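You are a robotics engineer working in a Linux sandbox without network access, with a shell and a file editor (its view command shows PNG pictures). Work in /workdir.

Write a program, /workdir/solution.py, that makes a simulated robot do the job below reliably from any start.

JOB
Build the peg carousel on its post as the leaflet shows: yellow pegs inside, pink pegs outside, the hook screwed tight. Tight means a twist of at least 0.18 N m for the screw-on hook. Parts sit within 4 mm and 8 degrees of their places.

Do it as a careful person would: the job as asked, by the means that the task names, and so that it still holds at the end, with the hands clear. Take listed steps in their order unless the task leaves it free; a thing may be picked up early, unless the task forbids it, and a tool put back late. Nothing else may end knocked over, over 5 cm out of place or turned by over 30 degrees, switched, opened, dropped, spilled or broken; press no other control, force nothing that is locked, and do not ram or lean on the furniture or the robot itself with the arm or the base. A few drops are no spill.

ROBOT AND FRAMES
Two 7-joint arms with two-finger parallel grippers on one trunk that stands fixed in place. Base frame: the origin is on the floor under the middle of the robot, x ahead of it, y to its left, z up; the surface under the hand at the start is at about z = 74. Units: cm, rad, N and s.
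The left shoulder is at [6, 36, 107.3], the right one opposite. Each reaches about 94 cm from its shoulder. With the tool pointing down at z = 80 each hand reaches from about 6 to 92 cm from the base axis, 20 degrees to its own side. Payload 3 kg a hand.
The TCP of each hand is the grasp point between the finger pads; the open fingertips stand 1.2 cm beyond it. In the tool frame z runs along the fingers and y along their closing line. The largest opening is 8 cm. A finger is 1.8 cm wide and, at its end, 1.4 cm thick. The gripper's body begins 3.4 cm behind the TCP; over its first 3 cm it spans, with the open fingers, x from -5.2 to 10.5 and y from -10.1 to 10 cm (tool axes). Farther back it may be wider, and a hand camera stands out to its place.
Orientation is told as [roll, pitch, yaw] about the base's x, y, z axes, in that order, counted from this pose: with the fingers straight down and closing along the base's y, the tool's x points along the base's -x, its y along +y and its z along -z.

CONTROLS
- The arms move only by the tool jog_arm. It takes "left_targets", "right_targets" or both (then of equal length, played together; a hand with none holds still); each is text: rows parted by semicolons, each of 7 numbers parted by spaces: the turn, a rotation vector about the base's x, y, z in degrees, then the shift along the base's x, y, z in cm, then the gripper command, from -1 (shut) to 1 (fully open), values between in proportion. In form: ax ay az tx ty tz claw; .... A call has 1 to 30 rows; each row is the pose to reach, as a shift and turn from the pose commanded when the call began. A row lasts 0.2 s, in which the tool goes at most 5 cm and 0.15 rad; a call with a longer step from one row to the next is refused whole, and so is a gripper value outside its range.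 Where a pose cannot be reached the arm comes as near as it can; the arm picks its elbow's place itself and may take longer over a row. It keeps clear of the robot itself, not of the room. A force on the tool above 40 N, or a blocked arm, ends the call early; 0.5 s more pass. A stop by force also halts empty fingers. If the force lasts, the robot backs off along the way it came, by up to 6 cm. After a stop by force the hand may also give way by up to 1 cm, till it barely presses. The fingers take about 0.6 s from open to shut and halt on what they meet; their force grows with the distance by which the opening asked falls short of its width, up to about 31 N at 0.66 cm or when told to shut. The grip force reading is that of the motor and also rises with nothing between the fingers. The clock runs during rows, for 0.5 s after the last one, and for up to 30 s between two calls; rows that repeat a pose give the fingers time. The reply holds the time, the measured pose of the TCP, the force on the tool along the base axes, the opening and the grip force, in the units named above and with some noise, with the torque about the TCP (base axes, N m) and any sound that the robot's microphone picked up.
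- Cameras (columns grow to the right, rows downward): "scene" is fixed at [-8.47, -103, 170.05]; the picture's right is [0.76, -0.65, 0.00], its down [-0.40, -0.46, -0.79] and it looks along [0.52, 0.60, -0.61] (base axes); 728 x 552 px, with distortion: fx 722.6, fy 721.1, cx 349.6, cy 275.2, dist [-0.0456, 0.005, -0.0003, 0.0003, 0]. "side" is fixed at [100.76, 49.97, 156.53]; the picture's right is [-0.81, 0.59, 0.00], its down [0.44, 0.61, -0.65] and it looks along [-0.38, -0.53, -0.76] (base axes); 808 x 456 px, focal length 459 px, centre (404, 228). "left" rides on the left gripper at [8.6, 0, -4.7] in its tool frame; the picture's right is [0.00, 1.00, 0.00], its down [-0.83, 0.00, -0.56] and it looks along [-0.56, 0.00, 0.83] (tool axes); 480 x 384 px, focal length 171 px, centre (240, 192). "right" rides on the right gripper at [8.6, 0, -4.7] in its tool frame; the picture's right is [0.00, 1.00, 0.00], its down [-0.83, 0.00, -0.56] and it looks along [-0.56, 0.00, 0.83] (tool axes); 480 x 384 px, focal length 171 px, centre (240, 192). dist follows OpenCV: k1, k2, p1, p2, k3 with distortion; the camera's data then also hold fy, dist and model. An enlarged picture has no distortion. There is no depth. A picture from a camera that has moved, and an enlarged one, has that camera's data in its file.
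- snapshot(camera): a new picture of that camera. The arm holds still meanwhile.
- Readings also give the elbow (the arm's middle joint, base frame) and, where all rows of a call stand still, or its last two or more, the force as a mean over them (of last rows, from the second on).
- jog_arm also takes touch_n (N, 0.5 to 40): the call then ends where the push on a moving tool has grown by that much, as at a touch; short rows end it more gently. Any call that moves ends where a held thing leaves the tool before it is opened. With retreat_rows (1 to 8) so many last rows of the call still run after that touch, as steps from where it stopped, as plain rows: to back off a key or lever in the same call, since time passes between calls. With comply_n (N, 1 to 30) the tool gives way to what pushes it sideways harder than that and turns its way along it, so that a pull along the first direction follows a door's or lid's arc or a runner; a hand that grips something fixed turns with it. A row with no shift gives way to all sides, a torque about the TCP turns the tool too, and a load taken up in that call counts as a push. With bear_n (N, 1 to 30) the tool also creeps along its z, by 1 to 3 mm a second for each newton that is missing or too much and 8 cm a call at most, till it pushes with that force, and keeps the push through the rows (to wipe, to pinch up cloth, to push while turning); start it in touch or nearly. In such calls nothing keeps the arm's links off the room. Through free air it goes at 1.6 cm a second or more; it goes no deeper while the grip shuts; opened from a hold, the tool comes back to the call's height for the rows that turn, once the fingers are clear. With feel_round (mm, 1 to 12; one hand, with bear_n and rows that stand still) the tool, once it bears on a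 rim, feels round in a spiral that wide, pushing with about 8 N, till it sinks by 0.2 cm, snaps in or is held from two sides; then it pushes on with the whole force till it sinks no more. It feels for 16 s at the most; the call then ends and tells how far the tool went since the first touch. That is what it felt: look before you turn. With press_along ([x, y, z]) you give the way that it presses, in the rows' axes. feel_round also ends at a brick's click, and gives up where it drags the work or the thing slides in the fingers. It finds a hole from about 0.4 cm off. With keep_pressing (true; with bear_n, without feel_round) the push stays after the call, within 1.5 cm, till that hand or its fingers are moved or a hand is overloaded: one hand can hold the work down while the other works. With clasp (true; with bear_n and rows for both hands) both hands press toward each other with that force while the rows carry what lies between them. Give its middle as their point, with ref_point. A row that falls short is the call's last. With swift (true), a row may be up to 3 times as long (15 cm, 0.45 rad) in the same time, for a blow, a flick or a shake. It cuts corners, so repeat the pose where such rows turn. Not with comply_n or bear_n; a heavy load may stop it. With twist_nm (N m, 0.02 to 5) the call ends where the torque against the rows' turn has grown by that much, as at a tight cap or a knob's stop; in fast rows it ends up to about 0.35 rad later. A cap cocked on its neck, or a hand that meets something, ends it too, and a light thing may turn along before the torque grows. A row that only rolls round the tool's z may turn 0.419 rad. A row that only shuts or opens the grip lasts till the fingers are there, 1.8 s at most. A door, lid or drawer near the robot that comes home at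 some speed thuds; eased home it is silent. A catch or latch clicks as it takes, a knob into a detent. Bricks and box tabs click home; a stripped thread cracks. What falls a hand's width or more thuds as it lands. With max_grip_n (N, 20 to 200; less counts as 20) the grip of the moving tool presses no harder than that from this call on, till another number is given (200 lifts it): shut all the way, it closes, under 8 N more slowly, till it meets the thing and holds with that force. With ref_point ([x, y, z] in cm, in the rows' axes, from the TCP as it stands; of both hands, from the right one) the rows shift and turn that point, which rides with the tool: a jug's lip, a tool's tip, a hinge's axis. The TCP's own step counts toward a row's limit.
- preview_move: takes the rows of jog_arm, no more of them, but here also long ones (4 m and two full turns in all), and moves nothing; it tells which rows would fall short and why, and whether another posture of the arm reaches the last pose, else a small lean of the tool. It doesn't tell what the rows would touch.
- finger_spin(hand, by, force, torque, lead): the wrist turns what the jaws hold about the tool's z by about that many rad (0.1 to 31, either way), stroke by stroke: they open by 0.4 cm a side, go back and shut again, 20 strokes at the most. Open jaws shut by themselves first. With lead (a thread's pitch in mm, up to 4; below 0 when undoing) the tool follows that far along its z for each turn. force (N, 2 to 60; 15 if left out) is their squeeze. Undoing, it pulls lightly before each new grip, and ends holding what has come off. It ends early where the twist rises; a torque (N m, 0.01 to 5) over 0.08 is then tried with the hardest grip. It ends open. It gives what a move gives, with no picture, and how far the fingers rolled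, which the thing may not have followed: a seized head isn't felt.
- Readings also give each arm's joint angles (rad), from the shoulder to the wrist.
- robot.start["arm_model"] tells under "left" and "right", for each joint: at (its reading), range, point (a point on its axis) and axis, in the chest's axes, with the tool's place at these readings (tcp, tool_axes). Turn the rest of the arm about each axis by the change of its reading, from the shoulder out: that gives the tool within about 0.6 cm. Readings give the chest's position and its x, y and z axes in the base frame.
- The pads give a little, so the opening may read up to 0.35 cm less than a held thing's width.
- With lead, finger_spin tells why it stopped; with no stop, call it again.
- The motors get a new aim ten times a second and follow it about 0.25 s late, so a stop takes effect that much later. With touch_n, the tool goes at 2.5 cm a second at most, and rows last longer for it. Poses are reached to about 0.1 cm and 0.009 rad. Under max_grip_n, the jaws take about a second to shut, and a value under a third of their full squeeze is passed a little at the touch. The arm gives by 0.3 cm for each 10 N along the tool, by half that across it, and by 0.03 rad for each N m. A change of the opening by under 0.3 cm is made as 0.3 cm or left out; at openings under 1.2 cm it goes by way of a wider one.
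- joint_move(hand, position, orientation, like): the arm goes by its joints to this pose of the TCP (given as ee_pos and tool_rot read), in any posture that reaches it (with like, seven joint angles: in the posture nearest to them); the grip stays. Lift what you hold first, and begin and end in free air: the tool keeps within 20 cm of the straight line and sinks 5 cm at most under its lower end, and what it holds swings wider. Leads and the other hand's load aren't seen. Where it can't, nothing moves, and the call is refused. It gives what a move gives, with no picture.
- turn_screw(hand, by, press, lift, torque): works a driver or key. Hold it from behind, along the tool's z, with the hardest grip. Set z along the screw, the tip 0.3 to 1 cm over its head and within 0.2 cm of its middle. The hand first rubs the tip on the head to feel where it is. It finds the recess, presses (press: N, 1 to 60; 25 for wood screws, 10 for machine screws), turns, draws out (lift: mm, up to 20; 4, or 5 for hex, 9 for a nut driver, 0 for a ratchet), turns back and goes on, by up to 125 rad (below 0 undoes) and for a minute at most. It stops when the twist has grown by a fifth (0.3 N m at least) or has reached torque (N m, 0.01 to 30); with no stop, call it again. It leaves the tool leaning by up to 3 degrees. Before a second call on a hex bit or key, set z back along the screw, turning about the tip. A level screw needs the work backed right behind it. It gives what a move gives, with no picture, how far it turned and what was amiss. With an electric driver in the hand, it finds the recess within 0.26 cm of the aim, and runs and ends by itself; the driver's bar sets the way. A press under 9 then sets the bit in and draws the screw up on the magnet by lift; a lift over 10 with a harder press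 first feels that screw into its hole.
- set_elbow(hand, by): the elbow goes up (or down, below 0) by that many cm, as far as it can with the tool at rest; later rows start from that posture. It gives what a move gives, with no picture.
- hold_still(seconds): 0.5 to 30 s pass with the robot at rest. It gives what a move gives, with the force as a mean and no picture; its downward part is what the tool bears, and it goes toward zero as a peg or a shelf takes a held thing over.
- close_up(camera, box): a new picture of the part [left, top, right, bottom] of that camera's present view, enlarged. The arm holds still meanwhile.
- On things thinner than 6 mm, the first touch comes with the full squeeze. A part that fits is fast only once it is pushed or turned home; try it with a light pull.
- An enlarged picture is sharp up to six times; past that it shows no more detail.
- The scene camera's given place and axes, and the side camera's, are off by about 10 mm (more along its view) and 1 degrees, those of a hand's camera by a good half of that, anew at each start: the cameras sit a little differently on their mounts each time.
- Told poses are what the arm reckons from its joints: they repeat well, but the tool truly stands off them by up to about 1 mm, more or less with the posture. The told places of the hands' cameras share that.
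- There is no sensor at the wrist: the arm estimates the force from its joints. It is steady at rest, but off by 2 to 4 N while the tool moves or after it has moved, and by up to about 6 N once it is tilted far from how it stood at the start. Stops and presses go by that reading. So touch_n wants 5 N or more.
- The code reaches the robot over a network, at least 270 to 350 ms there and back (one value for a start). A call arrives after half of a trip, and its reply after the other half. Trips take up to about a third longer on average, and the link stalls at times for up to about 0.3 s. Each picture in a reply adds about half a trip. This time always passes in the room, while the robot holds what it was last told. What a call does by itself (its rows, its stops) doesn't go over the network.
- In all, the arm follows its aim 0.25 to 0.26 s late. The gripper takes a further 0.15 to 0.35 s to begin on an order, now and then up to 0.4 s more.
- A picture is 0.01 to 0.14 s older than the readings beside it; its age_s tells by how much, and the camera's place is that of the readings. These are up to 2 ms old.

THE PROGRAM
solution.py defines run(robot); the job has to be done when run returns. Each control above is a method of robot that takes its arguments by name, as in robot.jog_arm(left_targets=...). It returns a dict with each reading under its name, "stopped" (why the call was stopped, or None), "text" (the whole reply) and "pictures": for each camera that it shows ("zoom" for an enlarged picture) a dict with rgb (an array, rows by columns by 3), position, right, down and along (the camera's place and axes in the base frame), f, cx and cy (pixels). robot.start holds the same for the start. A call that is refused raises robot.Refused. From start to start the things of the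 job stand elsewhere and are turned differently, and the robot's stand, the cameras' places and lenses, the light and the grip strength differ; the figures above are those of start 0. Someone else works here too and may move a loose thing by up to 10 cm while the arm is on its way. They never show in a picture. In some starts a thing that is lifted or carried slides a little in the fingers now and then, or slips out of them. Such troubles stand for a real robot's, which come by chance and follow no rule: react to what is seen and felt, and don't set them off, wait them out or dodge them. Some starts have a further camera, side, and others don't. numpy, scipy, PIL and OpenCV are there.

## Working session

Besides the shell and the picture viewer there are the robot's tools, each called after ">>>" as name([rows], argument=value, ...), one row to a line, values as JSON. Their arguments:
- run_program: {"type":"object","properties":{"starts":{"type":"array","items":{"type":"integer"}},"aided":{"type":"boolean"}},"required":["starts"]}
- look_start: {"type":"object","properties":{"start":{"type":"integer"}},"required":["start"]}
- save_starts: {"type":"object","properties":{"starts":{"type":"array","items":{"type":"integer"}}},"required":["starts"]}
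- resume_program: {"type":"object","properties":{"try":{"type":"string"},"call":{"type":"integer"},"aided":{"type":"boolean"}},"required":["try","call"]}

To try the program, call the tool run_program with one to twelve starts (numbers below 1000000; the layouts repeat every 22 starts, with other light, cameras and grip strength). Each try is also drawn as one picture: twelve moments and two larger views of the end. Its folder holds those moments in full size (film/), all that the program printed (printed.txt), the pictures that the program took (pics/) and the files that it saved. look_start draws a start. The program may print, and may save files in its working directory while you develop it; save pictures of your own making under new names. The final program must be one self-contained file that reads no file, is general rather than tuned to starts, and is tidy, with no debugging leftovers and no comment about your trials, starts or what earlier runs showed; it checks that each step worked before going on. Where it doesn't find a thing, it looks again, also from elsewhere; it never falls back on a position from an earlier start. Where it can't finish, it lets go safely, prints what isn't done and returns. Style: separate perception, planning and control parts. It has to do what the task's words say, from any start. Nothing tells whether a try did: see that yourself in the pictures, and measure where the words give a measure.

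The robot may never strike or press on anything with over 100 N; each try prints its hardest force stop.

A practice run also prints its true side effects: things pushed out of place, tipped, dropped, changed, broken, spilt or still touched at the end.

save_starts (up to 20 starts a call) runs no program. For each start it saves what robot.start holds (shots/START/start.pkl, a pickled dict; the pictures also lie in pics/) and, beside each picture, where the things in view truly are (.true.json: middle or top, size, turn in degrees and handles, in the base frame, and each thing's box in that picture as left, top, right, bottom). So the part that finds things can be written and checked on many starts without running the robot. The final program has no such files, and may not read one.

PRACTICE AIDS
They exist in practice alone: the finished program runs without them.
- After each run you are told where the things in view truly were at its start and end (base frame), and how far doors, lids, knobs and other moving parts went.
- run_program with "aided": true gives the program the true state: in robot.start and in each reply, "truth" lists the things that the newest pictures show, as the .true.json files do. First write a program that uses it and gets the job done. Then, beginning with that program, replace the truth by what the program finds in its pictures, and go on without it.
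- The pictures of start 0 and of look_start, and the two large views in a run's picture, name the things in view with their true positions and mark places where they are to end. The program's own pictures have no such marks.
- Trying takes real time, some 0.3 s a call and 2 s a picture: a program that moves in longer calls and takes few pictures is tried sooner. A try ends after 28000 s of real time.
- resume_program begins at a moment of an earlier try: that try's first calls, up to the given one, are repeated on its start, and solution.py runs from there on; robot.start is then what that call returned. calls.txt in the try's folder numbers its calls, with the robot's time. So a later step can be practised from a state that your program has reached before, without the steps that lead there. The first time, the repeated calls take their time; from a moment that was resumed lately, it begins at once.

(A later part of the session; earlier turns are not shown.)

```bash
cd /workdir; cat src/d_find.py
```

```text
# ======================================================================================================================
# Perception, part 2: finding the things on the table and keeping track of them
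# ======================================================================================================================

TABLE = 74.0


def resting(shape, down, play=0.0):
    """The pose on the table with that side of the shape down, after it has tipped by up to `play` along its z."""
    down = unit(down)
    downs = unit(down + np.tan(np.linspace(-play, play, 201))[:, None] * unit(Z - down * down[2]))
    heights = ((shape.corners - shape.middle) @ downs.T).max(0)
    axes = frame(-downs[heights.argmin()], Z if abs(down[2]) < 0.9 else X).T
    return pose(Z * (TABLE + heights.min()) - axes @ shape.middle, axes)


@dataclass(eq=False)
class Kind:
    """How to find things of one kind: how many there are, what shows their colour, and how they may rest."""
    name: str
    shape: Shape
    colour: str
    count: int
    anchor: tuple
    step: float
    headings: np.ndarray
    room: np.ndarray
    usual: list
    rare: list = ()
    play: float = 0.12
    rolls: tuple = ()
    coloured: np.ndarray = None
    inset: float = -2.0
    doubt: float = 0.0

    def __post_init__(self):
        self.coloured = self.shape.core if self.coloured is None else self.coloured

    def surround(self, rest):
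        """Points on the ground round a thing that rests so, in its own frame."""
        corners = apply(rest, self.shape.corners)
        floor, ways = corners[:, 2].min(), polygon(24)
        foot = corners[corners[:, 2] < floor + 8, :2]
        ring = foot[(foot @ ways.T).argmax(0)] + 1.2 * ways
        lengths = np.r_[0, np.linalg.norm(np.roll(ring, -1, axis=0) - ring, axis=1).cumsum()]
        even = [np.interp(all_round(32) / (2 * np.pi) * lengths[-1], lengths, np.r_[line, line[0]]) for line in ring.T]
        ring = np.column_stack([*even, np.full(32, floor)])
        return apply(inverse(rest), ring[ring[:, 0] < 0] if self.name == "leaflet" else ring)


@lru_cache(None)
def kinds():
    def rolled(shape, angles, lean=0.0):
        return [resting(shape, heading(angle) + lean * Z, 0.45) for angle in angles]

    upright, lying = [pose(Z * TABLE)], rolled(PEG, [np.pi / 2])
    propped = [twisted(lying[0], np.r_[Z * lift, Y * tilt], Z * (TABLE + 0.8)) for lift, tilt in ((0.7, 0.25), (0.7, -0.25), (1.2, 0))]
    peg = dict(anchor=(0, 0, -2.2), step=0.4, headings=all_round(24), room=LYING, usual=lying,
               rare=[*propped, resting(PEG, Z)], rolls=(0.8, 1.57, 2.35))
    return {kind.name: kind for kind in [
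        Kind("leaflet", LEAFLET, "white", 1, (1.5, 0, 3), 1.2, np.linspace(-0.25, 0.25, 11), STANDING, upright, play=0.05, inset=6),
        Kind("rack", RACK, "wood", 1, (0, 2.5, 5.5), 1.0, all_round(24, 0.5), STANDING, upright, inset=6, doubt=0.1),
        Kind("post", POST, "wood", 1, (3, 3, 0.5), 0.6, all_round(24), STANDING, upright, rolls=(np.pi / 2,),
             coloured=Shape([PLATE], [rim(polygon(8) * 2.4, 0, 0, 0)]).core, inset=8, doubt=0.1),
        Kind("hub", HUB, "white", 1, (0, 0, 2.7), 0.5, all_round(24), LYING, upright,
             [*rolled(HUB, [0, np.pi / 6], 1.0), *rolled(HUB, [0], -1.0), resting(HUB, 0.55 * heading(np.pi / 6) + Z)], 0.55),
        Kind("arm", ARM, "blue", 6, (8, 0, 0.6), 0.5, all_round(48), LYING, upright,
             [resting(ARM, Y), resting(ARM, -Y), resting(ARM, Z + 0.14 * X)]),
        Kind("hook", HOOK, "white", 1, (0, 0, 1.4), 0.45, all_round(24), LYING, rolled(HOOK, all_round(8)) + upright),
        Kind("yellow peg", PEG, "yellow", 6, **peg),
        Kind("pink peg", PEG, "pink", 6, **peg)]}


def table_grey(view):
    """The camera's colour for the table, which fills most of the picture right below it."""
    places = np.array(list(itertools.product(np.arange(0, 22.0, 0.5), np.arange(-18, 18.0, 0.5), [0])))
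    colours = sample(view.blurred(1.4), view.project(places + (*view.eye[:2], TABLE))[0])
    shares = colours / (colours.sum(1, keepdims=True) + 1)
    plain = colours[np.abs(shares - 1 / 3).max(1) < 0.075]
    return np.median(plain[plain.sum(1) <= np.percentile(plain.sum(1), 75)], axis=0)


def sighting(thing, view, others):
    """The share of the thing that the view takes in, and the share of that which shows the thing's colour."""
    points = apply(thing.at, kinds()[thing.kind].coloured)
    seen = view.frames(points)
    seen[seen] = ~view.blocked(points[seen], [other for other in others if other is not thing])
    return seen.mean(), sample(view.colour(thing.colour), view.project(points[seen])[0]).mean() if seen.any() else 0.0


def best_views(thing, views, others, count):
    """The views that show the thing best."""
    def worth(view):
        seen, shown = sighting(thing, view, others)
        return (seen > 0.3 and shown > 0.45) * seen ** 2 * shown * np.sqrt(view.f) / np.linalg.norm(thing.middle - view.eye)

    return [view for score, view in sorted(((worth(view), view) for view in views), key=lambda pair: -pair[0])[:count] if score]


class Search:
    """The search of some pictures for things that the known ones don't explain."""

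    def __init__(self, views, known):
        self.views, self.known = views, list(known)
        self.weights = [view.sharpness(TABLE) * ~(view.cover(view.blockers, 3) | view.cover(known, 2)) for view in views]

    def add(self, thing):
        self.known.append(thing)
        self.weights = [weight * ~view.cover([thing], 2) for view, weight in zip(self.views, self.weights)]

    def evidence(self, *colours):
        """For each view, its weighted say on these colours as the real part and the weight as the imaginary part."""
        def shown(view, names):
            return sum((view.colour(name) for name in names), np.float32(0)).clip(0, 1)

        covers = ("white", *VIVID) if colours == ("wood",) else ()
        return [np.pad(weight * (1 - shown(view, covers)) * (shown(view, colours) + np.complex64(1j)), 1)
                for view, weight in zip(self.views, self.weights)]

    def fused(self, evidence, poses, points):
        """What the views together say of each point for each pose; a half where none of them sees it."""
        total = sum(view.look_up(image, poses, points) for view, image in zip(self.views, evidence))
        return (total.real + 0.02) / (total.imag + 0.04)

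    def candidates(self, kind, rests, places):
        """Poses at which the thing's colour fills its outline, each with the share of table that lies round it."""
        inside, outside = self.evidence(kind.colour), self.evidence("grey", *VIVID)
        found = [(np.empty((0, 4, 4)), np.empty(0))]
        for rest in rests:
            seeds = places[self.fused(inside, pose(Z * apply(rest, kind.anchor)[2])[None], places)[0] > 0.55]
            ring = kind.surround(rest)
            for angle in kind.headings:
                poses = np.tile(turn(Z * angle) @ rest, (len(seeds), 1, 1))
                poses[:, :2, 3] = seeds[:, :2] - poses[:, :2, :3] @ kind.anchor
                poses = poses[self.fused(inside, poses, kind.coloured[:10]).mean(1) > 0.45]
                found.append((poses, self.fused(outside, poses, ring).mean(1)))
        return (np.concatenate(column) for column in zip(*found))

    def find(self, kind, rests, places, most, view_count):
        """Further things of that kind, best first."""
        poses, around = self.candidates(kind, rests, places)
        found, failures = [], 0
        while len(found) < most and len(poses) and failures < 3:
            filled = self.fused(self.evidence(kind.colour), poses, kind.coloured).mean(1)
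            scores = filled - 0.4 * (1 - around)
            likely = (filled > 0.6 - kind.doubt) & (scores > 0.45 - kind.doubt)
            poses, around, scores = poses[likely], around[likely], scores[likely]
            best = distinct(poses, scores, kind.shape, 0.4 * kind.shape.radius, 3 + len(rests))
            tries = [self.judged(kind, poses[k], scores[k], view_count) for k in best]
            worth, thing = max(tries, key=lambda trial: trial[0], default=(0, None))
            if worth > 0.6 - kind.doubt:
                self.add(thing)
                found.append(thing)
            elif best:
                middles = poses[:, :3, :3] @ kind.shape.middle + poses[:, :3, 3]
                untried = np.linalg.norm(middles[:, None] - middles[best], axis=2).min(1) > 0.5 * kind.shape.radius
                poses, around, failures = poses[untried], around[untried], failures + 1
        return found

    def judged(self, kind, at, score, view_count):
        thing = Thing(kind.name, kind.shape, at, kind.colour)
        thing.views = best_views(thing, self.views, self.known, view_count)
        if not thing.views:
            return 0.0, thing
        others = near(thing, self.known, 12)
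        agreement = locate(thing, thing.views, 1.3 * kind.step, kind.play, kind.room, others, rolls=kind.rolls)
        if kind.shape.rolls and len(thing.views) > 1:
            propped = thing.moved(thing.at)
            fit([propped], thing.views, [LEANING], (0.7, 0.4, 0.2, 0.1), others)
            agreement, thing.at = max((agreement, thing.at), (edge_agreement(propped, thing.views, others) - 0.03, propped.at),
                                      key=lambda option: option[0])
        apart = min([other.distance(apply(thing.at, kind.shape.core)).min() for other in others], default=0)
        return 0.75 * agreement + 0.25 * score + 0.3 * min(apart + 0.2, 0), thing


def near(thing, things, within):
    """The other things that may come within that distance of a thing."""
    return [other for other in things if other is not thing
            and np.linalg.norm(other.middle - thing.middle) < within + other.shape.radius + thing.shape.radius]


class Table:
    """The table's outline, from where the pictures show its grey."""

    def __init__(self, views):
        search = Search(views, [])
        xs, ys = np.arange(15.0, 125), np.arange(-100.0, 100)
        cells = np.array(list(itertools.product(xs, ys, [TABLE])))
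        grey = search.fused(search.evidence("grey", *VIVID), pose()[None], cells).reshape(len(xs), len(ys)) > 0.7
        grey = cv2.morphologyEx(grey.astype(np.uint8), cv2.MORPH_OPEN, np.ones((5, 5), np.uint8))
        _, labels, stats, _ = cv2.connectedComponentsWithStats(grey)
        cells = cells[((stats[labels, cv2.CC_STAT_AREA] > 400) & (grey > 0)).ravel(), :2]
        self.low, self.high = np.percentile(cells, (0.3, 99.7), axis=0)

    def margin(self, points):
        """How far inside the outline the points lie."""
        return np.minimum(points[..., :2] - self.low, self.high - points[..., :2]).min(-1)

    def places(self, step, margin):
        xs, ys = (np.arange(low + margin, high - margin, step) for low, high in zip(self.low, self.high))
        return np.stack(np.meshgrid(xs, ys, [0.0]), -1).reshape(-1, 3)


class Scene:
    """What is known of the table and the things."""
    FIXTURES = ("leaflet", "rack", "post")

    def __init__(self):
        self.things, self.table = [], None

    def of(self, kind, state=None):
        return [thing for thing in self.things if thing.kind == kind and state in (None, thing.state)]

    def the(self, kind):
        return self.of(kind)[0]

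    def present(self):
        return [thing for thing in self.things if thing.state != "held"]

    def loose_parts(self):
        return [thing for thing in self.things if thing.state == "loose" and thing.kind not in self.FIXTURES]

    def free_places(self, kind):
        """The places on the carousel so far that wait for a part of that kind, each as its carrier and a pose on that."""
        fitting, taken = FITTINGS[kind], [part.at[:3, 3] for part in self.of(kind, "mounted")]
        carriers = self.of(fitting.carrier, None if fitting.carrier in self.FIXTURES else "mounted")
        return [(carrier, place) for carrier in carriers for place in fitting.places
                if all(np.linalg.norm((carrier.at @ place)[:3, 3] - other) > 2 for other in taken)]

    @staticmethod
    def stands_in(part, other):
        """Whether the part is upright in a hole of the other thing, or on a pin of it."""
        return part.at[2, 2] > 0.95 and part.middle[2] > TABLE + 3 and (other.kind in ("rack", "post") or other.state == "mounted")

    def lack(self, kind):
        return kind.count - len(self.of(kind.name))

    def missing(self, names=None):
        return [kind for kind in kinds().values() if self.lack(kind) > 0 and (names is None or kind.name in names)]

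    def open_places(self, step, margin):
        """A grid over the table, but for what lies under or behind the leaflet."""
        places = self.table.places(step, margin)
        for leaflet in self.of("leaflet"):
            ahead, aside, _ = apply(inverse(leaflet.at), places).T
            places = places[(ahead < -1.2) | (np.abs(aside) > LEAFLET_WIDTH / 2 + 1.2 + 0.4 * ahead)]
        return places

    def discover(self, views, names=None, view_count=3):
        """Looks for the things that are not accounted for: first as they mostly rest, then as they seldom do."""
        if not self.missing(names):
            return
        search = Search(views, self.present())
        for seldom in (False, True):
            for kind in self.missing(names):
                places = self.open_places(kind.step, kind.inset)
                self.things += search.find(kind, kind.rare if seldom else kind.usual, places, self.lack(kind), view_count)
                if kind.shape is PEG and not seldom:
                    self.find_pegs_in_holes(search, kind)

    def find_pegs_in_holes(self, search, kind):
        """In the rack, or in the carousel's arms."""
        holes = [(rack, rack.at @ pose(hole + Z * PEG_IN_RACK), "loose") for rack in self.of("rack") for hole in RACK_HOLES]
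        holes += [(arm, arm.at @ place, "mounted" if name == kind.name else "loose")
                  for name in ("yellow peg", "pink peg") for arm, place in self.free_places(name)]
        head = PEG.core[PEG.core[:, 2] > -PEG_HEAD]
        standing = [thing for thing in search.known if thing.shape is not RACK and thing.shape is not ARM]
        over = Search(search.views, [thing for thing in standing if thing.middle[2] > TABLE + 3]) if self.lack(kind) else None
        for carrier, at, state in holes:
            free = all(thing.distance(apply(at, head)).min() > 0 for thing in search.known if thing is not carrier)
            if free and self.lack(kind) and over.fused(over.evidence(kind.colour), at[None], head).mean() > 0.7:
                peg = Thing(kind.name, PEG, at, kind.colour, state=state)
                peg.views = best_views(peg, search.views, [], 3) or search.views[-1:]
                fit([peg], None, [leeway((0.1, 0.1, 0.3), (0.02, 0.02, 0.1))], (0.4, 0.2, 0.1), search.known)
                if edge_agreement(peg, peg.views, search.known, 0.12) > 0.55:
                    search.add(peg)
                    self.things.append(peg)

    def discover_aloft(self, views):
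        """Looks for missing parts in their places on the carousel, and on top of its arms and of the rack."""
        for kind in self.missing([name for name in FITTINGS if kinds()[name].shape is not PEG]):
            for carrier, place in self.free_places(kind.name):
                tries = [Thing(kind.name, kind.shape, carrier.at @ place @ turn(Z * spin), kind.colour, state="mounted")
                         for spin in (all_round(12) if kind.shape.rolls else [0])]
                homed = (part for part in tries if self.lack(kind)
                         and self.sits_home(part, part.at, best_views(part, views, self.present(), 2)))
                self.things += itertools.islice(homed, 1)
        for shelves, height in ((self.of("rack"), RACK_TOP), (self.of("arm", "mounted"), ARM_THICKNESS)):
            for kind in self.missing(FITTINGS) if shelves else ():
                top = np.mean([shelf.at[2, 3] for shelf in shelves]) + height
                places = self.table.places(kind.step, 0)
                places = places[np.min([shelf.distance(places + Z * top) for shelf in shelves], axis=0) < 2.5]
                search = Search(views, [thing for thing in self.present() if thing not in shelves and thing.shape is not POST])
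                rests = [shifted(rest, Z * (top - TABLE)) for rest in kind.usual]
                self.things += search.find(kind, rests, places, self.lack(kind), 3)

    def adjust(self, views, cameras, reaches):
        """Fits how the cameras sit on their mounts, along with the things that the views share."""
        things = [thing for thing in self.things if thing.kind != "leaflet"]
        for thing in things:
            thing.views = best_views(thing, views, self.things, len(views)) or thing.views
        rooms = [LEANING if thing.shape.rolls and len(thing.views) > 2 else kinds()[thing.kind].room for thing in things]
        fit(things, None, rooms, reaches, self.of("leaflet"), cameras)

    def sightings(self, views, shift):
        """Where each view by itself shows the rack, the post and the arms."""
        found = []
        for view, thing in itertools.product(views, self.of("rack") + self.of("post") + self.of("arm")):
            others = near(thing, self.things, 10)
            if sighting(thing, view, others)[0] > 0.7 and view.f / np.linalg.norm(thing.middle - view.eye) > 3:
                trial = thing.moved(thing.at)
                if locate(trial, [view], shift, 0.03, leeway((1, 1, 0.6), (0.01, 0.01, 0.1)), others) > 0.7:
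                    found.append((thing, view, trial.at))
        return found

    def calibrate(self, views, cameras):
        """Learns the cameras' true places from the fixtures and the arms, and then from all that is found with them."""
        reconcile(self.sightings(views, 2.4), cameras)
        self.discover(views, ["arm"], 1)
        reconcile(self.sightings(views, 1.2), cameras)
        self.adjust(views, cameras, (0.25, 0.15))
        self.things = self.of("rack") + self.of("post")
        self.discover(views)
        post = self.the("post")
        locate(post, post.views[:3], 0.15, 0.02, STANDING, near(post, self.things, 10), rolls=kinds()["post"].rolls)
        self.adjust(views, cameras, (0.15, 0.12))

    def whereabouts(self, middle, spread):
        """Places on the table where parts may lie, weighted by their nearness to a point."""
        rack, places = self.the("rack"), self.open_places(2.5, 0) + Z * (TABLE + 0.8)
        places = places[(rack.distance(places + Z * 4.8) > 1.5) & (places[:, 0] < self.the("leaflet").at[0, 3] + 4)]
        ways = polygon(40)
        along_rack = ways / np.abs(ways / np.add(RACK_HALF, 1)).max(1, keepdims=True)
        places = np.vstack([places, apply(rack.at, np.column_stack([along_rack, np.full(len(ways), 0.8)]))])
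        return places, 1 / (1 + (np.linalg.norm((places - middle)[:, :2], axis=1) / spread) ** 4)

    def suspicion(self, views, places):
        """From 0 to 1, whether a missing part may lie at each place, for all that the views show."""
        search = Search(views, self.present())
        colours = search.evidence(*{kind.colour for kind in self.missing()})
        shown = search.fused(colours, pose()[None], places)[0] if views else 0.5
        return shown * (np.min([thing.distance(places) for thing in self.present()], axis=0) > 0.3)

    def refit(self, thing, views, shift, angle, room, also=(), without=None, enough=0.68):
        """Looks for the thing close to where it should be, and moves it there if it is seen."""
        others = [other for other in (*near(thing, self.present(), 20), *also) if other is not without]
        over_table = lowest(thing.at[None], thing.shape.corners)[0] - TABLE
        trial = thing.moved(shifted(thing.at, -Z * over_table * (over_table < 0.4)))
        agreement = locate(trial, views, shift, angle, room, others, rolls=kinds()[thing.kind].rolls * thing.shape.rolls)
        coloured = thing.colour not in VIVID or max(sighting(trial, view, others)[1] for view in views) > 0.6
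        if agreement > enough and coloured:
            thing.at, thing.views = trial.at, views
        return agreement > enough and coloured

    def sits_home(self, part, goal, views):
        """Whether the views show the part in its place. It is looked for there, and where it was thought to be."""
        home = spun(goal, part.at) if part.shape.rolls else goal
        for trial in (part.moved(part.at), part.moved(home)) if views else ():
            if self.refit(trial, views, 0.4, 0.1, SETTLING, without=part, enough=0.52 if part.shape is PEG else 0.68):
                part.at, part.views = trial.at, views
                far, angle = gap(spun(part.at, home) if part.shape.rolls else part.at, home)
                if far < 0.55 and angle < 0.14:
                    return True
        return False

    def twist_on_post(self):
        """By what angle the arms' ends stand anticlockwise of their places, on average."""
        hub = self.the("post").at @ FITTINGS["hub"].places[0]
        ends = np.array([apply(inverse(hub) @ arm.at, X * ARM_HOLES["pink"]) for arm in self.of("arm", "mounted")])
        return np.angle(((ends[:, 0] + 1j * ends[:, 1]) ** 6).sum()) / 6

    def see_in_hand(self, part, tool, views):
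        """The same for a held part, which can only have slid and swung between the pads."""
        trial, room = part.moved(part.at), leeway((0.6, 0.08, 0.6), (0.04, 0.25, 0.03), tool[:3, :3])
        agreement = locate(trial, views, 1.8, 0.4, room, pivot=tool @ turn(X * np.pi / 2), rolls=kinds()[part.kind].rolls)
        if agreement > 0.6:
            part.at = trial.at
        return agreement > 0.6

    def review(self, view, also=()):
        """Takes in a new picture: follows what has shifted, forgets what is gone and finds it anew."""
        for thing in [*self.loose_parts(), *self.of("rack")]:
            others = [*near(thing, self.present(), 20), *also]
            seen, shown = sighting(thing, view, others)
            sharp = view.f / np.linalg.norm(thing.middle - view.eye) > 3.5
            if seen < 0.6 or not sharp or (shown > 0.5 and edge_agreement(thing, [view], others, 0.15) > 0.62):
                continue
            if not self.refit(thing, [view], 1.8, 0.35, kinds()[thing.kind].room, also) and (shown < 0.45 or seen > 0.9):
                self.things.remove(thing)
        self.discover([view])
```

```bash
cd /workdir; cat src/i_skills.py
```

```text
class Worker:
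    """The robot's skills. Each checks its own outcome, and raises Trouble with the hand in free air if that is bad."""

    def __init__(self, robot):
        self.rig, self.scene = Rig(robot), Scene()
        self.hold, self.last_seen, self.mishaps, self.searched = None, None, [], []

    def planner(self):
        return Planner(self.rig, self.scene, self.mishaps)

    def mishap(self, hand, tool, words):
        """A Trouble to raise; later plans shun the tool pose at which it came about."""
        self.mishaps.append((hand, tool))
        return Trouble(words)

    def holds(self, hand):
        return self.hold is not None and self.hold.hand == hand

    # Moving

    def travel(self, hand, target, opening=None):
        """Through free air to a pose; an empty hand's jaws go to the opening on the way."""
        rig, opening = self.rig, None if self.holds(hand) else opening
        route = self.planner().route(hand, target, max(opening or 0, rig.opening(hand)), self.hold)
        if route is None:
            self.draw_back(hand)
            raise self.mishap(hand, target, f"the {hand} hand has no free way")
        if opening:
            rig.claws[hand] = rig.claw_for(opening)
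        arrived = rig.follow(hand, route)
        self.feel_hold()
        if not arrived:
            raise self.mishap(hand, target, f"the {hand} hand didn't get to its goal ({rig.stopped or 'out of reach'})")
        if opening and abs(rig.opening(hand) - opening) > 0.3:
            rig.set_opening(hand, opening)

    def draw_back(self, hand):
        """Raises the elbows, and feels its way a little up and toward the shoulder if the hand is down low."""
        for each in HANDS:
            self.rig.call("set_elbow", hand=each, by=15)
        tool = self.rig.tool(hand)
        homeward = unit(self.rig.chains[hand].points[0] - tool[:3, 3])
        if tool[2, 3] < TABLE + 28:
            self.rig.glide(hand, shifted(tool, 4 * unit(Z - tool[:3, 2] + 0.5 * homeward)), touch_n=8)

    def park(self, hand):
        if gap(self.rig.tool(hand), PARKED[hand])[0] > 2:
            self.travel(hand, PARKED[hand])

    def go_to_work(self, hand, target, opening=None):
        self.park(OTHER[hand])
        self.travel(hand, target, opening)

    # Looking

    def view_past(self, hand, *zoom):
        """A picture in which a held part only stands in the way."""
        view = self.rig.view(hand, *zoom)
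        view.blockers += [self.hold.part.moved(self.carried().at)] if self.hold else []
        return view

    def survey(self):
        """Finds the table and the fixtures from high up, and then the parts and the cameras' true places from nearer."""
        rig, scene = self.rig, self.scene
        views = [rig.as_view(hand, rig.robot.start["pictures"][hand]) for hand in HANDS]
        for stations in STATIONS:
            for hand in sorted(HANDS, key=lambda hand: -abs(rig.tool(OTHER[hand])[1, 3] - stations[hand][1, 3])):
                self.travel(hand, stations[hand])
            views += [rig.view(hand) for hand in HANDS]
            for view in views[-2:]:
                view.camera.grey = table_grey(view)
            scene.table = Table(views)
            scene.discover(views, scene.FIXTURES, 1)
            if not scene.missing(scene.FIXTURES):
                break
        else:
            raise Trouble("the post, the rack and the leaflet can't all be found")
        post = scene.the("post")
        places, weights = scene.whereabouts(post.middle, 36)
        unseen = weights
        for hand in HANDS:
            earlier, unseen = [], np.maximum(unseen, 0.3 * weights)
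            for _ in range(3):
                views.append(self.look_out([hand], places, unseen, earlier)[1])
                unseen = unseen * (1 - 0.75 * made_out(views[-1], places, scene.things))
        views.append(self.close_look(post, POST_SHOULDER + SPIGOT_LENGTH))
        scene.calibrate(views, list(rig.cameras.values()))
        scene.discover(views)
        self.searched = views
        for view in views:
            view.forget_workings()

    def look_out(self, hands, places, weights, earlier, zoom=()):
        """Takes one of the hands to where it sees much of the weighted places, and gives it with its picture."""
        lookout = self.planner().lookout(hands, places, weights, earlier, self.hold)
        if lookout is None:
            raise Trouble("there is no place to look from")
        hand, tool = lookout
        self.go_to_work(hand, tool, MAX_OPENING)
        earlier.append(tool)
        return hand, self.view_past(hand, *zoom)

    def close_look(self, thing, height, radius=7.5, earlier=None):
        """An enlarged picture of a thing from above."""
        ring = thing.at[:3, 3] + Z * height + polygon(8) @ np.eye(2, 3) * 0.6 * radius
        return self.look_out(HANDS, ring, np.ones(8), [] if earlier is None else earlier, (thing.middle, radius))[1]

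    def search(self):
        """Looks for what is missing, first where it was last seen and then ever farther round."""
        scene, views, earlier = self.scene, self.searched, []
        middle = scene.the("post").middle if self.last_seen is None else self.last_seen
        unseen = 1.0
        for spread in (12, 14, 18, 24, 30, 40, 50, 60, 70, 80) if not views else (80,) * 8:
            places, weights = scene.whereabouts(middle, spread)
            weights = weights * unseen * (0.001 + scene.suspicion(views, places) ** 2)
            views.append(self.look_out(HANDS, places, weights, earlier)[1])
            del earlier[:-1]
            scene.review(views[-1])
            scene.discover(views[-4:])
            scene.discover_aloft(views[-2:])
            if not scene.missing():
                break
            unseen = unseen * (1 - 0.8 * made_out(views[-1], places, scene.things))
        views.clear()

    def look_at(self, hand, part):
        """Sees exactly where a loose part lies, from the hand above it."""
        view = self.view_past(hand, part.middle, part.shape.radius + 3.5)
        if not self.scene.refit(part, [view], 1.0, 0.25, PROPPED):
            self.forget(part)
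            self.scene.review(self.view_past(hand))
            raise Trouble(f"the {part.kind} isn't where it was")
        self.scene.review(view)

    def forget(self, part):
        self.last_seen, self.searched = part.middle, []
        self.scene.things.remove(part)

    # Holding

    def carried(self):
        """The held part, at the pose that the tool gives it."""
        hold = self.hold
        hold.part.at = self.rig.tool(hold.hand) @ inverse(hold.grip)
        return hold.part

    def feel_hold(self):
        """Gives the held part up for lost if the jaws have shut on nothing."""
        hold = self.hold
        if hold and self.rig.stopped:
            self.rig.call("hold_still", seconds=1)
        if hold and self.rig.opening(hold.hand) < 0.4:
            self.forget(self.carried())
            self.hold = None
            self.rig.set_opening(hold.hand, min(hold.site.width + LET_GO, MAX_OPENING))
            raise Trouble(f"the {hold.part.kind} isn't in the {hold.hand} hand")

    def view_hold(self, views=None):
        """Finds out how the part sits in the fingers. Tells whether it could be made out."""
        hold, part, tool = self.hold, self.carried(), self.rig.tool(self.hold.hand)
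        seen = self.scene.see_in_hand(part, tool, views or [self.rig.view(hold.hand, part.middle, part.shape.radius + 2)])
        hold.grip = inverse(part.at) @ tool
        return seen

    def see_hold(self, views=None):
        """Makes sure of how the part sits in the fingers, and tells whether that is much as it was thought to."""
        self.feel_hold()
        hold, part, before = self.hold, self.hold.part, self.carried().at
        if not self.view_hold(views):
            hold.unsure = True
            raise Trouble(f"the {part.kind} can't be made out in the {hold.hand} hand")
        far, angle = gap(spun(part.at, before) if hold.site.closing is None or part.shape is PEG else part.at, before)
        return far < 0.5 and angle < 0.15

    def let_go(self, way):
        """Opens the hand a little and draws it back."""
        hold, rig = self.hold, self.rig
        self.carried().state, self.hold = "loose", None
        rig.set_opening(hold.hand, min(rig.opening(hold.hand) + LET_GO, MAX_OPENING))
        rig.glide(hold.hand, shifted(rig.tool(hold.hand), 0.4 * way), touch_n=12)
        if not rig.stopped:
            rig.glide(hold.hand, shifted(rig.tool(hold.hand), 0.6 * way))

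    def pick(self, pick):
        rig, hand, part = self.rig, pick.hold.hand, pick.hold.part
        self.go_to_work(hand, pick.hover, pick.opening)
        for _ in range(3):
            self.look_at(hand, part)
            planned, pick = pick, self.planner().repick(pick)
            if pick is None:
                raise self.mishap(hand, planned.tool, f"the {part.kind} can't be gripped as planned")
            if gap(pick.hover, rig.tool(hand))[0] < 0.8 and abs(pick.opening - planned.opening) < 0.1:
                break
            self.travel(hand, pick.hover, pick.opening)
        rig.glide(hand, pick.hover, shifted(pick.tool, unit(pick.way) * 3.5))
        if not rig.glide(hand, pick.tool, touch_n=9) and gap(rig.tool(hand), pick.tool)[0] > 0.25:
            rig.glide(hand, pick.hover)
            self.scene.review(rig.view(hand))
            raise self.mishap(hand, pick.tool, f"the fingers met something on the way to the {part.kind}")
        if abs(rig.shut(hand) - pick.hold.site.width + 0.1) > 0.6:
            rig.set_opening(hand, pick.opening)
            rig.glide(hand, pick.hover)
            self.scene.review(rig.view(hand))
            raise self.mishap(hand, pick.tool, f"the fingers missed the {part.kind}")
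        self.hold, part.state = pick.hold, "held"
        part.lay_at.append(part.middle)
        rig.glide(hand, pick.hover)
        self.see_hold()

    def push(self, push):
        """With the held peg or the shut fingers, once a closer look bears the plan out."""
        rig, hand, part = self.rig, push.hand, push.part
        before, marks = part.at, apply(part.at, part.shape.core)
        self.look_at(self.look_out([hand], marks, np.ones(len(marks)), [])[0], part)
        far, angle = gap(spun(part.at, before) if part.shape.rolls else part.at, before)
        if far > 0.3 or angle > 0.1:
            return
        self.go_to_work(hand, shifted(push.tool, push.way))
        if self.hold and not self.see_hold():
            return
        if not self.hold:
            rig.shut(hand)
        rig.glide(hand, shifted(push.tool, unit(push.way) * 3.5))
        if rig.glide(hand, push.tool, touch_n=7):
            rig.glide(hand, shifted(push.tool, push.stroke), step=0.5, touch_n=8)
        moved = rig.tool(hand)[:3, 3] - push.tool[:3, 3]
        rig.glide(hand, shifted(rig.tool(hand), -0.15 * unit(push.stroke) + push.way))
        self.mishaps.append((hand, push.tool))
        part.at = shifted(part.at, moved * (0.6, 0.6, 0))
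        self.forget(part)

    def put_down(self, lay):
        rig, hand, part = self.rig, self.hold.hand, self.hold.part
        self.go_to_work(hand, lay.hover)
        if not self.hold.unsure and not self.see_hold():
            return
        rig.glide(hand, shifted(lay.tool, Z * 3.5))
        self.feel_hold()
        rig.glide(hand, lay.tool, touch_n=7)
        self.feel_hold()
        self.let_go(lay.way)
        self.look_at(hand, part)

    def lower_and_let_go(self):
        """Takes the held part straight down till it meets something, and leaves it there."""
        hand, part = self.hold.hand, self.carried()
        self.rig.glide(hand, shifted(self.rig.tool(hand), Z * (TABLE - part.skin()[:, 2].min())), touch_n=6)
        self.mishaps.append((hand, self.rig.tool(hand)))
        self.let_go(Z * 12)
        self.forget(part)

    def hand_over(self, other, at):
        rig, hold, part = self.rig, self.hold, self.hold.part
        back, opening = pose(-Z * STAND_OFF), min(other.site.width + LET_GO, MAX_OPENING)
        self.go_to_work(hold.hand, at @ hold.grip)
        self.travel(other.hand, at @ other.grip @ back, opening)
        if not self.see_hold([rig.view(hand, self.carried().middle, part.shape.radius + 2) for hand in HANDS]):
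            return
        target = (spun(part.at, at) if other.site.closing is None else part.at) @ other.grip
        rig.glide(other.hand, target @ back, target @ pose(-Z * 2.5))
        there = rig.glide(other.hand, target, touch_n=8)
        if not there or abs(rig.shut(other.hand) - other.site.width + 0.1) > 0.4:
            rig.set_opening(other.hand, opening)
            rig.glide(other.hand, target @ back)
            self.feel_hold()
            raise self.mishap(other.hand, target, f"the {other.hand} hand didn't get hold of the {part.kind}")
        self.let_go(-STAND_OFF * rig.tool(hold.hand)[:3, 2])
        self.hold, part.state = Hold(other.hand, part, other.site, inverse(part.at) @ rig.tool(other.hand)), "held"
        rig.glide(other.hand, rig.tool(other.hand) @ back)
        self.see_hold()

    # Mounting

    def aim(self, seat):
        """Hovers the part over its place by pictures that show both. Gives the tool's last pose, unless the part has slid."""
        rig, hold, part = self.rig, self.hold, self.hold.part
        lift, tool = Z * (FITTINGS[part.kind].entry + HOVER), seat.tool
        for _ in range(4):
            goal = seat.carrier.at @ seat.place
            view = rig.view(hold.hand, (self.carried().middle + goal[:3, 3] - Z * 2) / 2, part.shape.radius + 4.5)
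            if not self.see_hold([view]):
                return None
            if sighting(seat.carrier, view, [part, *self.scene.present()])[0] > 0.3:
                self.scene.refit(seat.carrier, [view], 0.55, 0.08, CARRYING, [part])
            goal = seat.carrier.at @ seat.place
            tool = (spun(goal, part.at) if part.shape.rolls else goal) @ hold.grip
            far, angle = gap(shifted(tool, lift), rig.tool(hold.hand))
            rig.glide(hold.hand, shifted(tool, lift))
            if far < 0.3 and angle < 0.04:
                break
        return tool

    def mount(self, seat):
        rig, hand, part = self.rig, self.hold.hand, self.hold.part
        fitting = FITTINGS[part.kind]
        hover = shifted(seat.tool, Z * (fitting.entry + HOVER))
        self.go_to_work(hand, shifted(hover, Z * 0.7))
        tool = self.aim(seat)
        if tool is None:
            return
        rig.glide(hand, shifted(tool, -Z * 0.2), touch_n=fitting.push)
        if not self.gets_on(seat):
            rig.glide(hand, shifted(rig.tool(hand), Z * (hover[2, 3] - rig.tool(hand)[2, 3])))
            raise self.mishap(hand, seat.tool, f"the {part.kind} doesn't go on")
        if part.shape is HOOK:
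            self.stroke(hand, STROKE, bear_n=4)
        self.let_go(Z * 5)
        self.check_mounted(part, seat.carrier.at @ seat.place, rig.view(hand, part.middle, part.shape.radius + 2))

    def height_over(self, seat):
        """How far the held part is over its place; an arm is looked at, since it may have swung in the fingers."""
        self.feel_hold()
        if self.hold.part.shape is ARM:
            self.view_hold()
        return self.carried().at[2, 3] - (seat.carrier.at @ seat.place)[2, 3]

    def gets_on(self, seat):
        """Feels round for the part's place if need be. Tells whether the part is on, if not quite home where it is an arm."""
        rig, hand, part = self.rig, self.hold.hand, self.hold.part
        fitting = FITTINGS[part.kind]
        if self.height_over(seat) < 0.35:
            return True
        if angle_between(part.at[:3, 2], Z) < 0.2:
            rig.jog(hand, rig.rows(hand, [rig.tool(hand)] * 2), bear_n=fitting.push, feel_round=4, press_along=[0, 0, -1])
        return self.height_over(seat) < (fitting.entry - 1 if part.shape is ARM else 0.35)

    def press_home(self, part, goal):
        """Presses the part down if it has stuck on the way to its place. Tells whether it is seen home then."""
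        rig, (x, y, height) = self.rig, part.at[:3, 3] - goal[:3, 3]
        stuck = part.shape is not HOOK and np.hypot(x, y) < 0.7 and 0.2 < height < FITTINGS[part.kind].entry - 0.5
        press = self.planner().press(part, goal) if stuck else None
        if press is None:
            return False
        hand, tool = press
        self.go_to_work(hand, shifted(tool, Z * (height + 3)))
        rig.shut(hand)
        rig.glide(hand, tool, touch_n=15)
        rig.glide(hand, shifted(tool, Z * 6))
        rig.set_opening(hand, SCREW_OPENING)
        return self.scene.sits_home(part, goal, [rig.view(hand, part.middle, part.shape.radius + 2)])

    def check_mounted(self, part, goal, view):
        """By this picture, or else by one from elsewhere. A part that can't be got home is looked for anew."""
        if not self.scene.sits_home(part, goal, [view]):
            other = self.close_look(part, 0, part.shape.radius + 2, [view.blockers[0].at])
            if not (self.scene.sits_home(part, goal, [other]) or self.press_home(part, goal)):
                self.forget(part)
                raise Trouble(f"the {part.kind} isn't seen in its place")
        part.state = "mounted"

    def arm_views(self):
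        """Goes round the carousel, and gives each of its arms with an enlarged picture of it."""
        unseen, earlier = self.scene.of("arm", "mounted"), []
        while unseen and len(earlier) < 7:
            holes = [apply(arm.at, [(x, 0, ARM_SOCKET_TOP) for x in ARM_HOLES.values()]) for arm in unseen]
            hand, whole = self.look_out(HANDS, np.vstack(holes), np.ones(2 * len(holes)), earlier)
            for arm, places in list(zip(unseen, holes)):
                if made_out(whole, places, self.scene.things).min() > 0.5 - 0.06 * len(earlier):
                    unseen.remove(arm)
                    yield arm, self.rig.view(hand, arm.middle, 8)
        if unseen:
            raise Trouble("not all arms of the carousel can be seen")

    def inspect(self):
        """Sees how the arms stand now that the hook holds them, and that the pegs so far hang in them."""
        scene, doubtful = self.scene, []
        hub = scene.the("hub")
        for arm, view in self.arm_views():
            level = pose((*arm.at[:2, 3], hub.at[2, 3] + HUB_DECK), frame(hub.at[:3, 2], arm.at[:3, 0]))
            trial = arm.moved(level)
            if not scene.refit(trial, [view], 0.55, 0.08, CARRYING, without=arm):
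                doubtful.append((arm, level, view))
            arm.at = trial.at
            for kind in ("yellow peg", "pink peg"):
                goal = arm.at @ FITTINGS[kind].places[0]
                doubtful += [(peg, goal, view) for peg in scene.of(kind, "mounted")
                             if gap(peg.at, goal)[0] < 2.5 and not scene.sits_home(peg, goal, [view])]
        for part, goal, view in doubtful:
            self.check_mounted(part, goal, view)

    # Screwing

    def round_post(self, hand, angle, swing, lead=0.0):
        """Poses that turn the tool clockwise about the hub's axis, and sink it by `lead` for each whole turn."""
        axis, tool = self.scene.the("hub").at[:3, 3], self.rig.tool(hand)
        angles = np.linspace(0, angle, 2 + int(abs(angle) / swing))[1:]
        return [shifted(twisted(tool, np.r_[0, 0, 0, -Z * a], axis), -Z * lead * a / (2 * np.pi)) for a in angles]

    def stroke(self, hand, angle, swing=0.13, **options):
        rows = self.rig.rows(hand, self.round_post(hand, angle, swing, HOOK_PITCH))
        self.rig.jog(hand, rows, **options)

    def see_hook(self, hand):
        hook = self.scene.the("hook")
        if not self.scene.refit(hook, [self.rig.view(hand, hook.middle, 6)], 0.3, 0.3, SETTLING):
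            self.forget(hook)
            raise Trouble("the hook isn't seen in its place")

    def reach_for_hook(self):
        """Puts the open fingers round the top of the mounted hook. Gives the hand."""
        rig, hook = self.rig, self.scene.the("hook")
        options = self.planner().screwing_grips(hook)
        if not options:
            raise Trouble("no hand can turn the hook")
        hand, tool = options[0]
        self.go_to_work(hand, shifted(tool, Z * 5), SCREW_OPENING)
        self.see_hook(hand)
        tools = [at for _, at in self.planner().screwing_grips(hook, [hand]) if gap(at, tool)[1] < 1]
        tool = tools[0] if tools else tool
        rig.glide(hand, shifted(tool, Z * 5))
        if not rig.glide(hand, tool, touch_n=8):
            rig.glide(hand, shifted(tool, Z * 5))
            raise self.mishap(hand, tool, "the fingers met the hook")
        return hand

    def leave_hook(self, hand):
        self.rig.set_opening(hand, SCREW_OPENING)
        self.rig.glide(hand, shifted(self.rig.tool(hand), Z * 6))
        self.see_hook(hand)

    def grip_ring(self, hand):
        if not 0.4 < self.rig.shut(hand) < 1.5:
            self.leave_hook(hand)
            raise Trouble("the fingers missed the hook's ring")

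    def twist_held(self, hand):
        """How much the twist on the wrist drops as the fingers open; the reading's drift is the same both times."""
        held = self.rig.twist(hand)
        self.rig.set_opening(hand, 2.5)
        return held - self.rig.twist(hand)

    def turn_hook(self, hand, twists):
        """One stroke, in small steps where the twist is up. Notes the twists felt, and tells whether the hook is tight."""
        rig, hook = self.rig, self.scene.the("hook")
        left = min(STROKE, rig.chains[hand].roll_left(rig.joints(hand)) - 0.45)
        while left > 0.03:
            self.grip_ring(hand)
            before, asked = rig.tool(hand), min(0.05 if twists[-1] > 0.1 else STROKE / 2, left)
            self.stroke(hand, asked, 0.06, twist_nm=0.22)
            left -= max(-rotvec(rig.tool(hand)[:3, :3] @ before[:3, :3].T)[2], 0.01) if rig.stopped else asked
            hook.at = rig.tool(hand) @ inverse(before) @ hook.at
            twists.append(self.twist_held(hand))
            if twists[-1] > TIGHT and twists[-2] > 0.6 * TIGHT:
                return True
        return False

    def screw_hook(self):
        """Turns the hook half a turn at a time till it is well tight, and sees that it has come down on the arms."""
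        rig, hand, twists = self.rig, self.reach_for_hook(), [0.0]
        for _ in range(12):
            tight = self.turn_hook(hand, twists)
            if tight:
                break
            rig.set_opening(hand, SCREW_OPENING)
            if not rig.glide(hand, *self.round_post(hand, -STROKE, 0.5)):
                break
        self.leave_hook(hand)
        if not tight or self.scene.the("hook").at[2, 3] - self.scene.the("hub").at[2, 3] > HUB_SHOULDER + 0.35:
            raise Trouble("the hook isn't screwed down")

    def turn_carousel(self, angle):
        """By the hook, clockwise, within the play that the hub has on the post."""
        hand = self.reach_for_hook()
        self.grip_ring(hand)
        self.stroke(hand, angle, 0.02)
        for part in (thing for thing in self.scene.things if thing.state == "mounted"):
            part.at = twisted(part.at, np.r_[0, 0, 0, -Z * angle], self.scene.the("hub").at[:3, 3])
        self.leave_hook(hand)

    def true_up(self):
        """Checks the carousel, and sets it in the middle of its play on the post."""
        self.inspect()
        for _ in range(2):
            twist = self.scene.twist_on_post()
            if abs(twist) < 0.017:
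                break
            self.turn_carousel(np.clip(twist, -0.06, 0.06))
            self.inspect()
```

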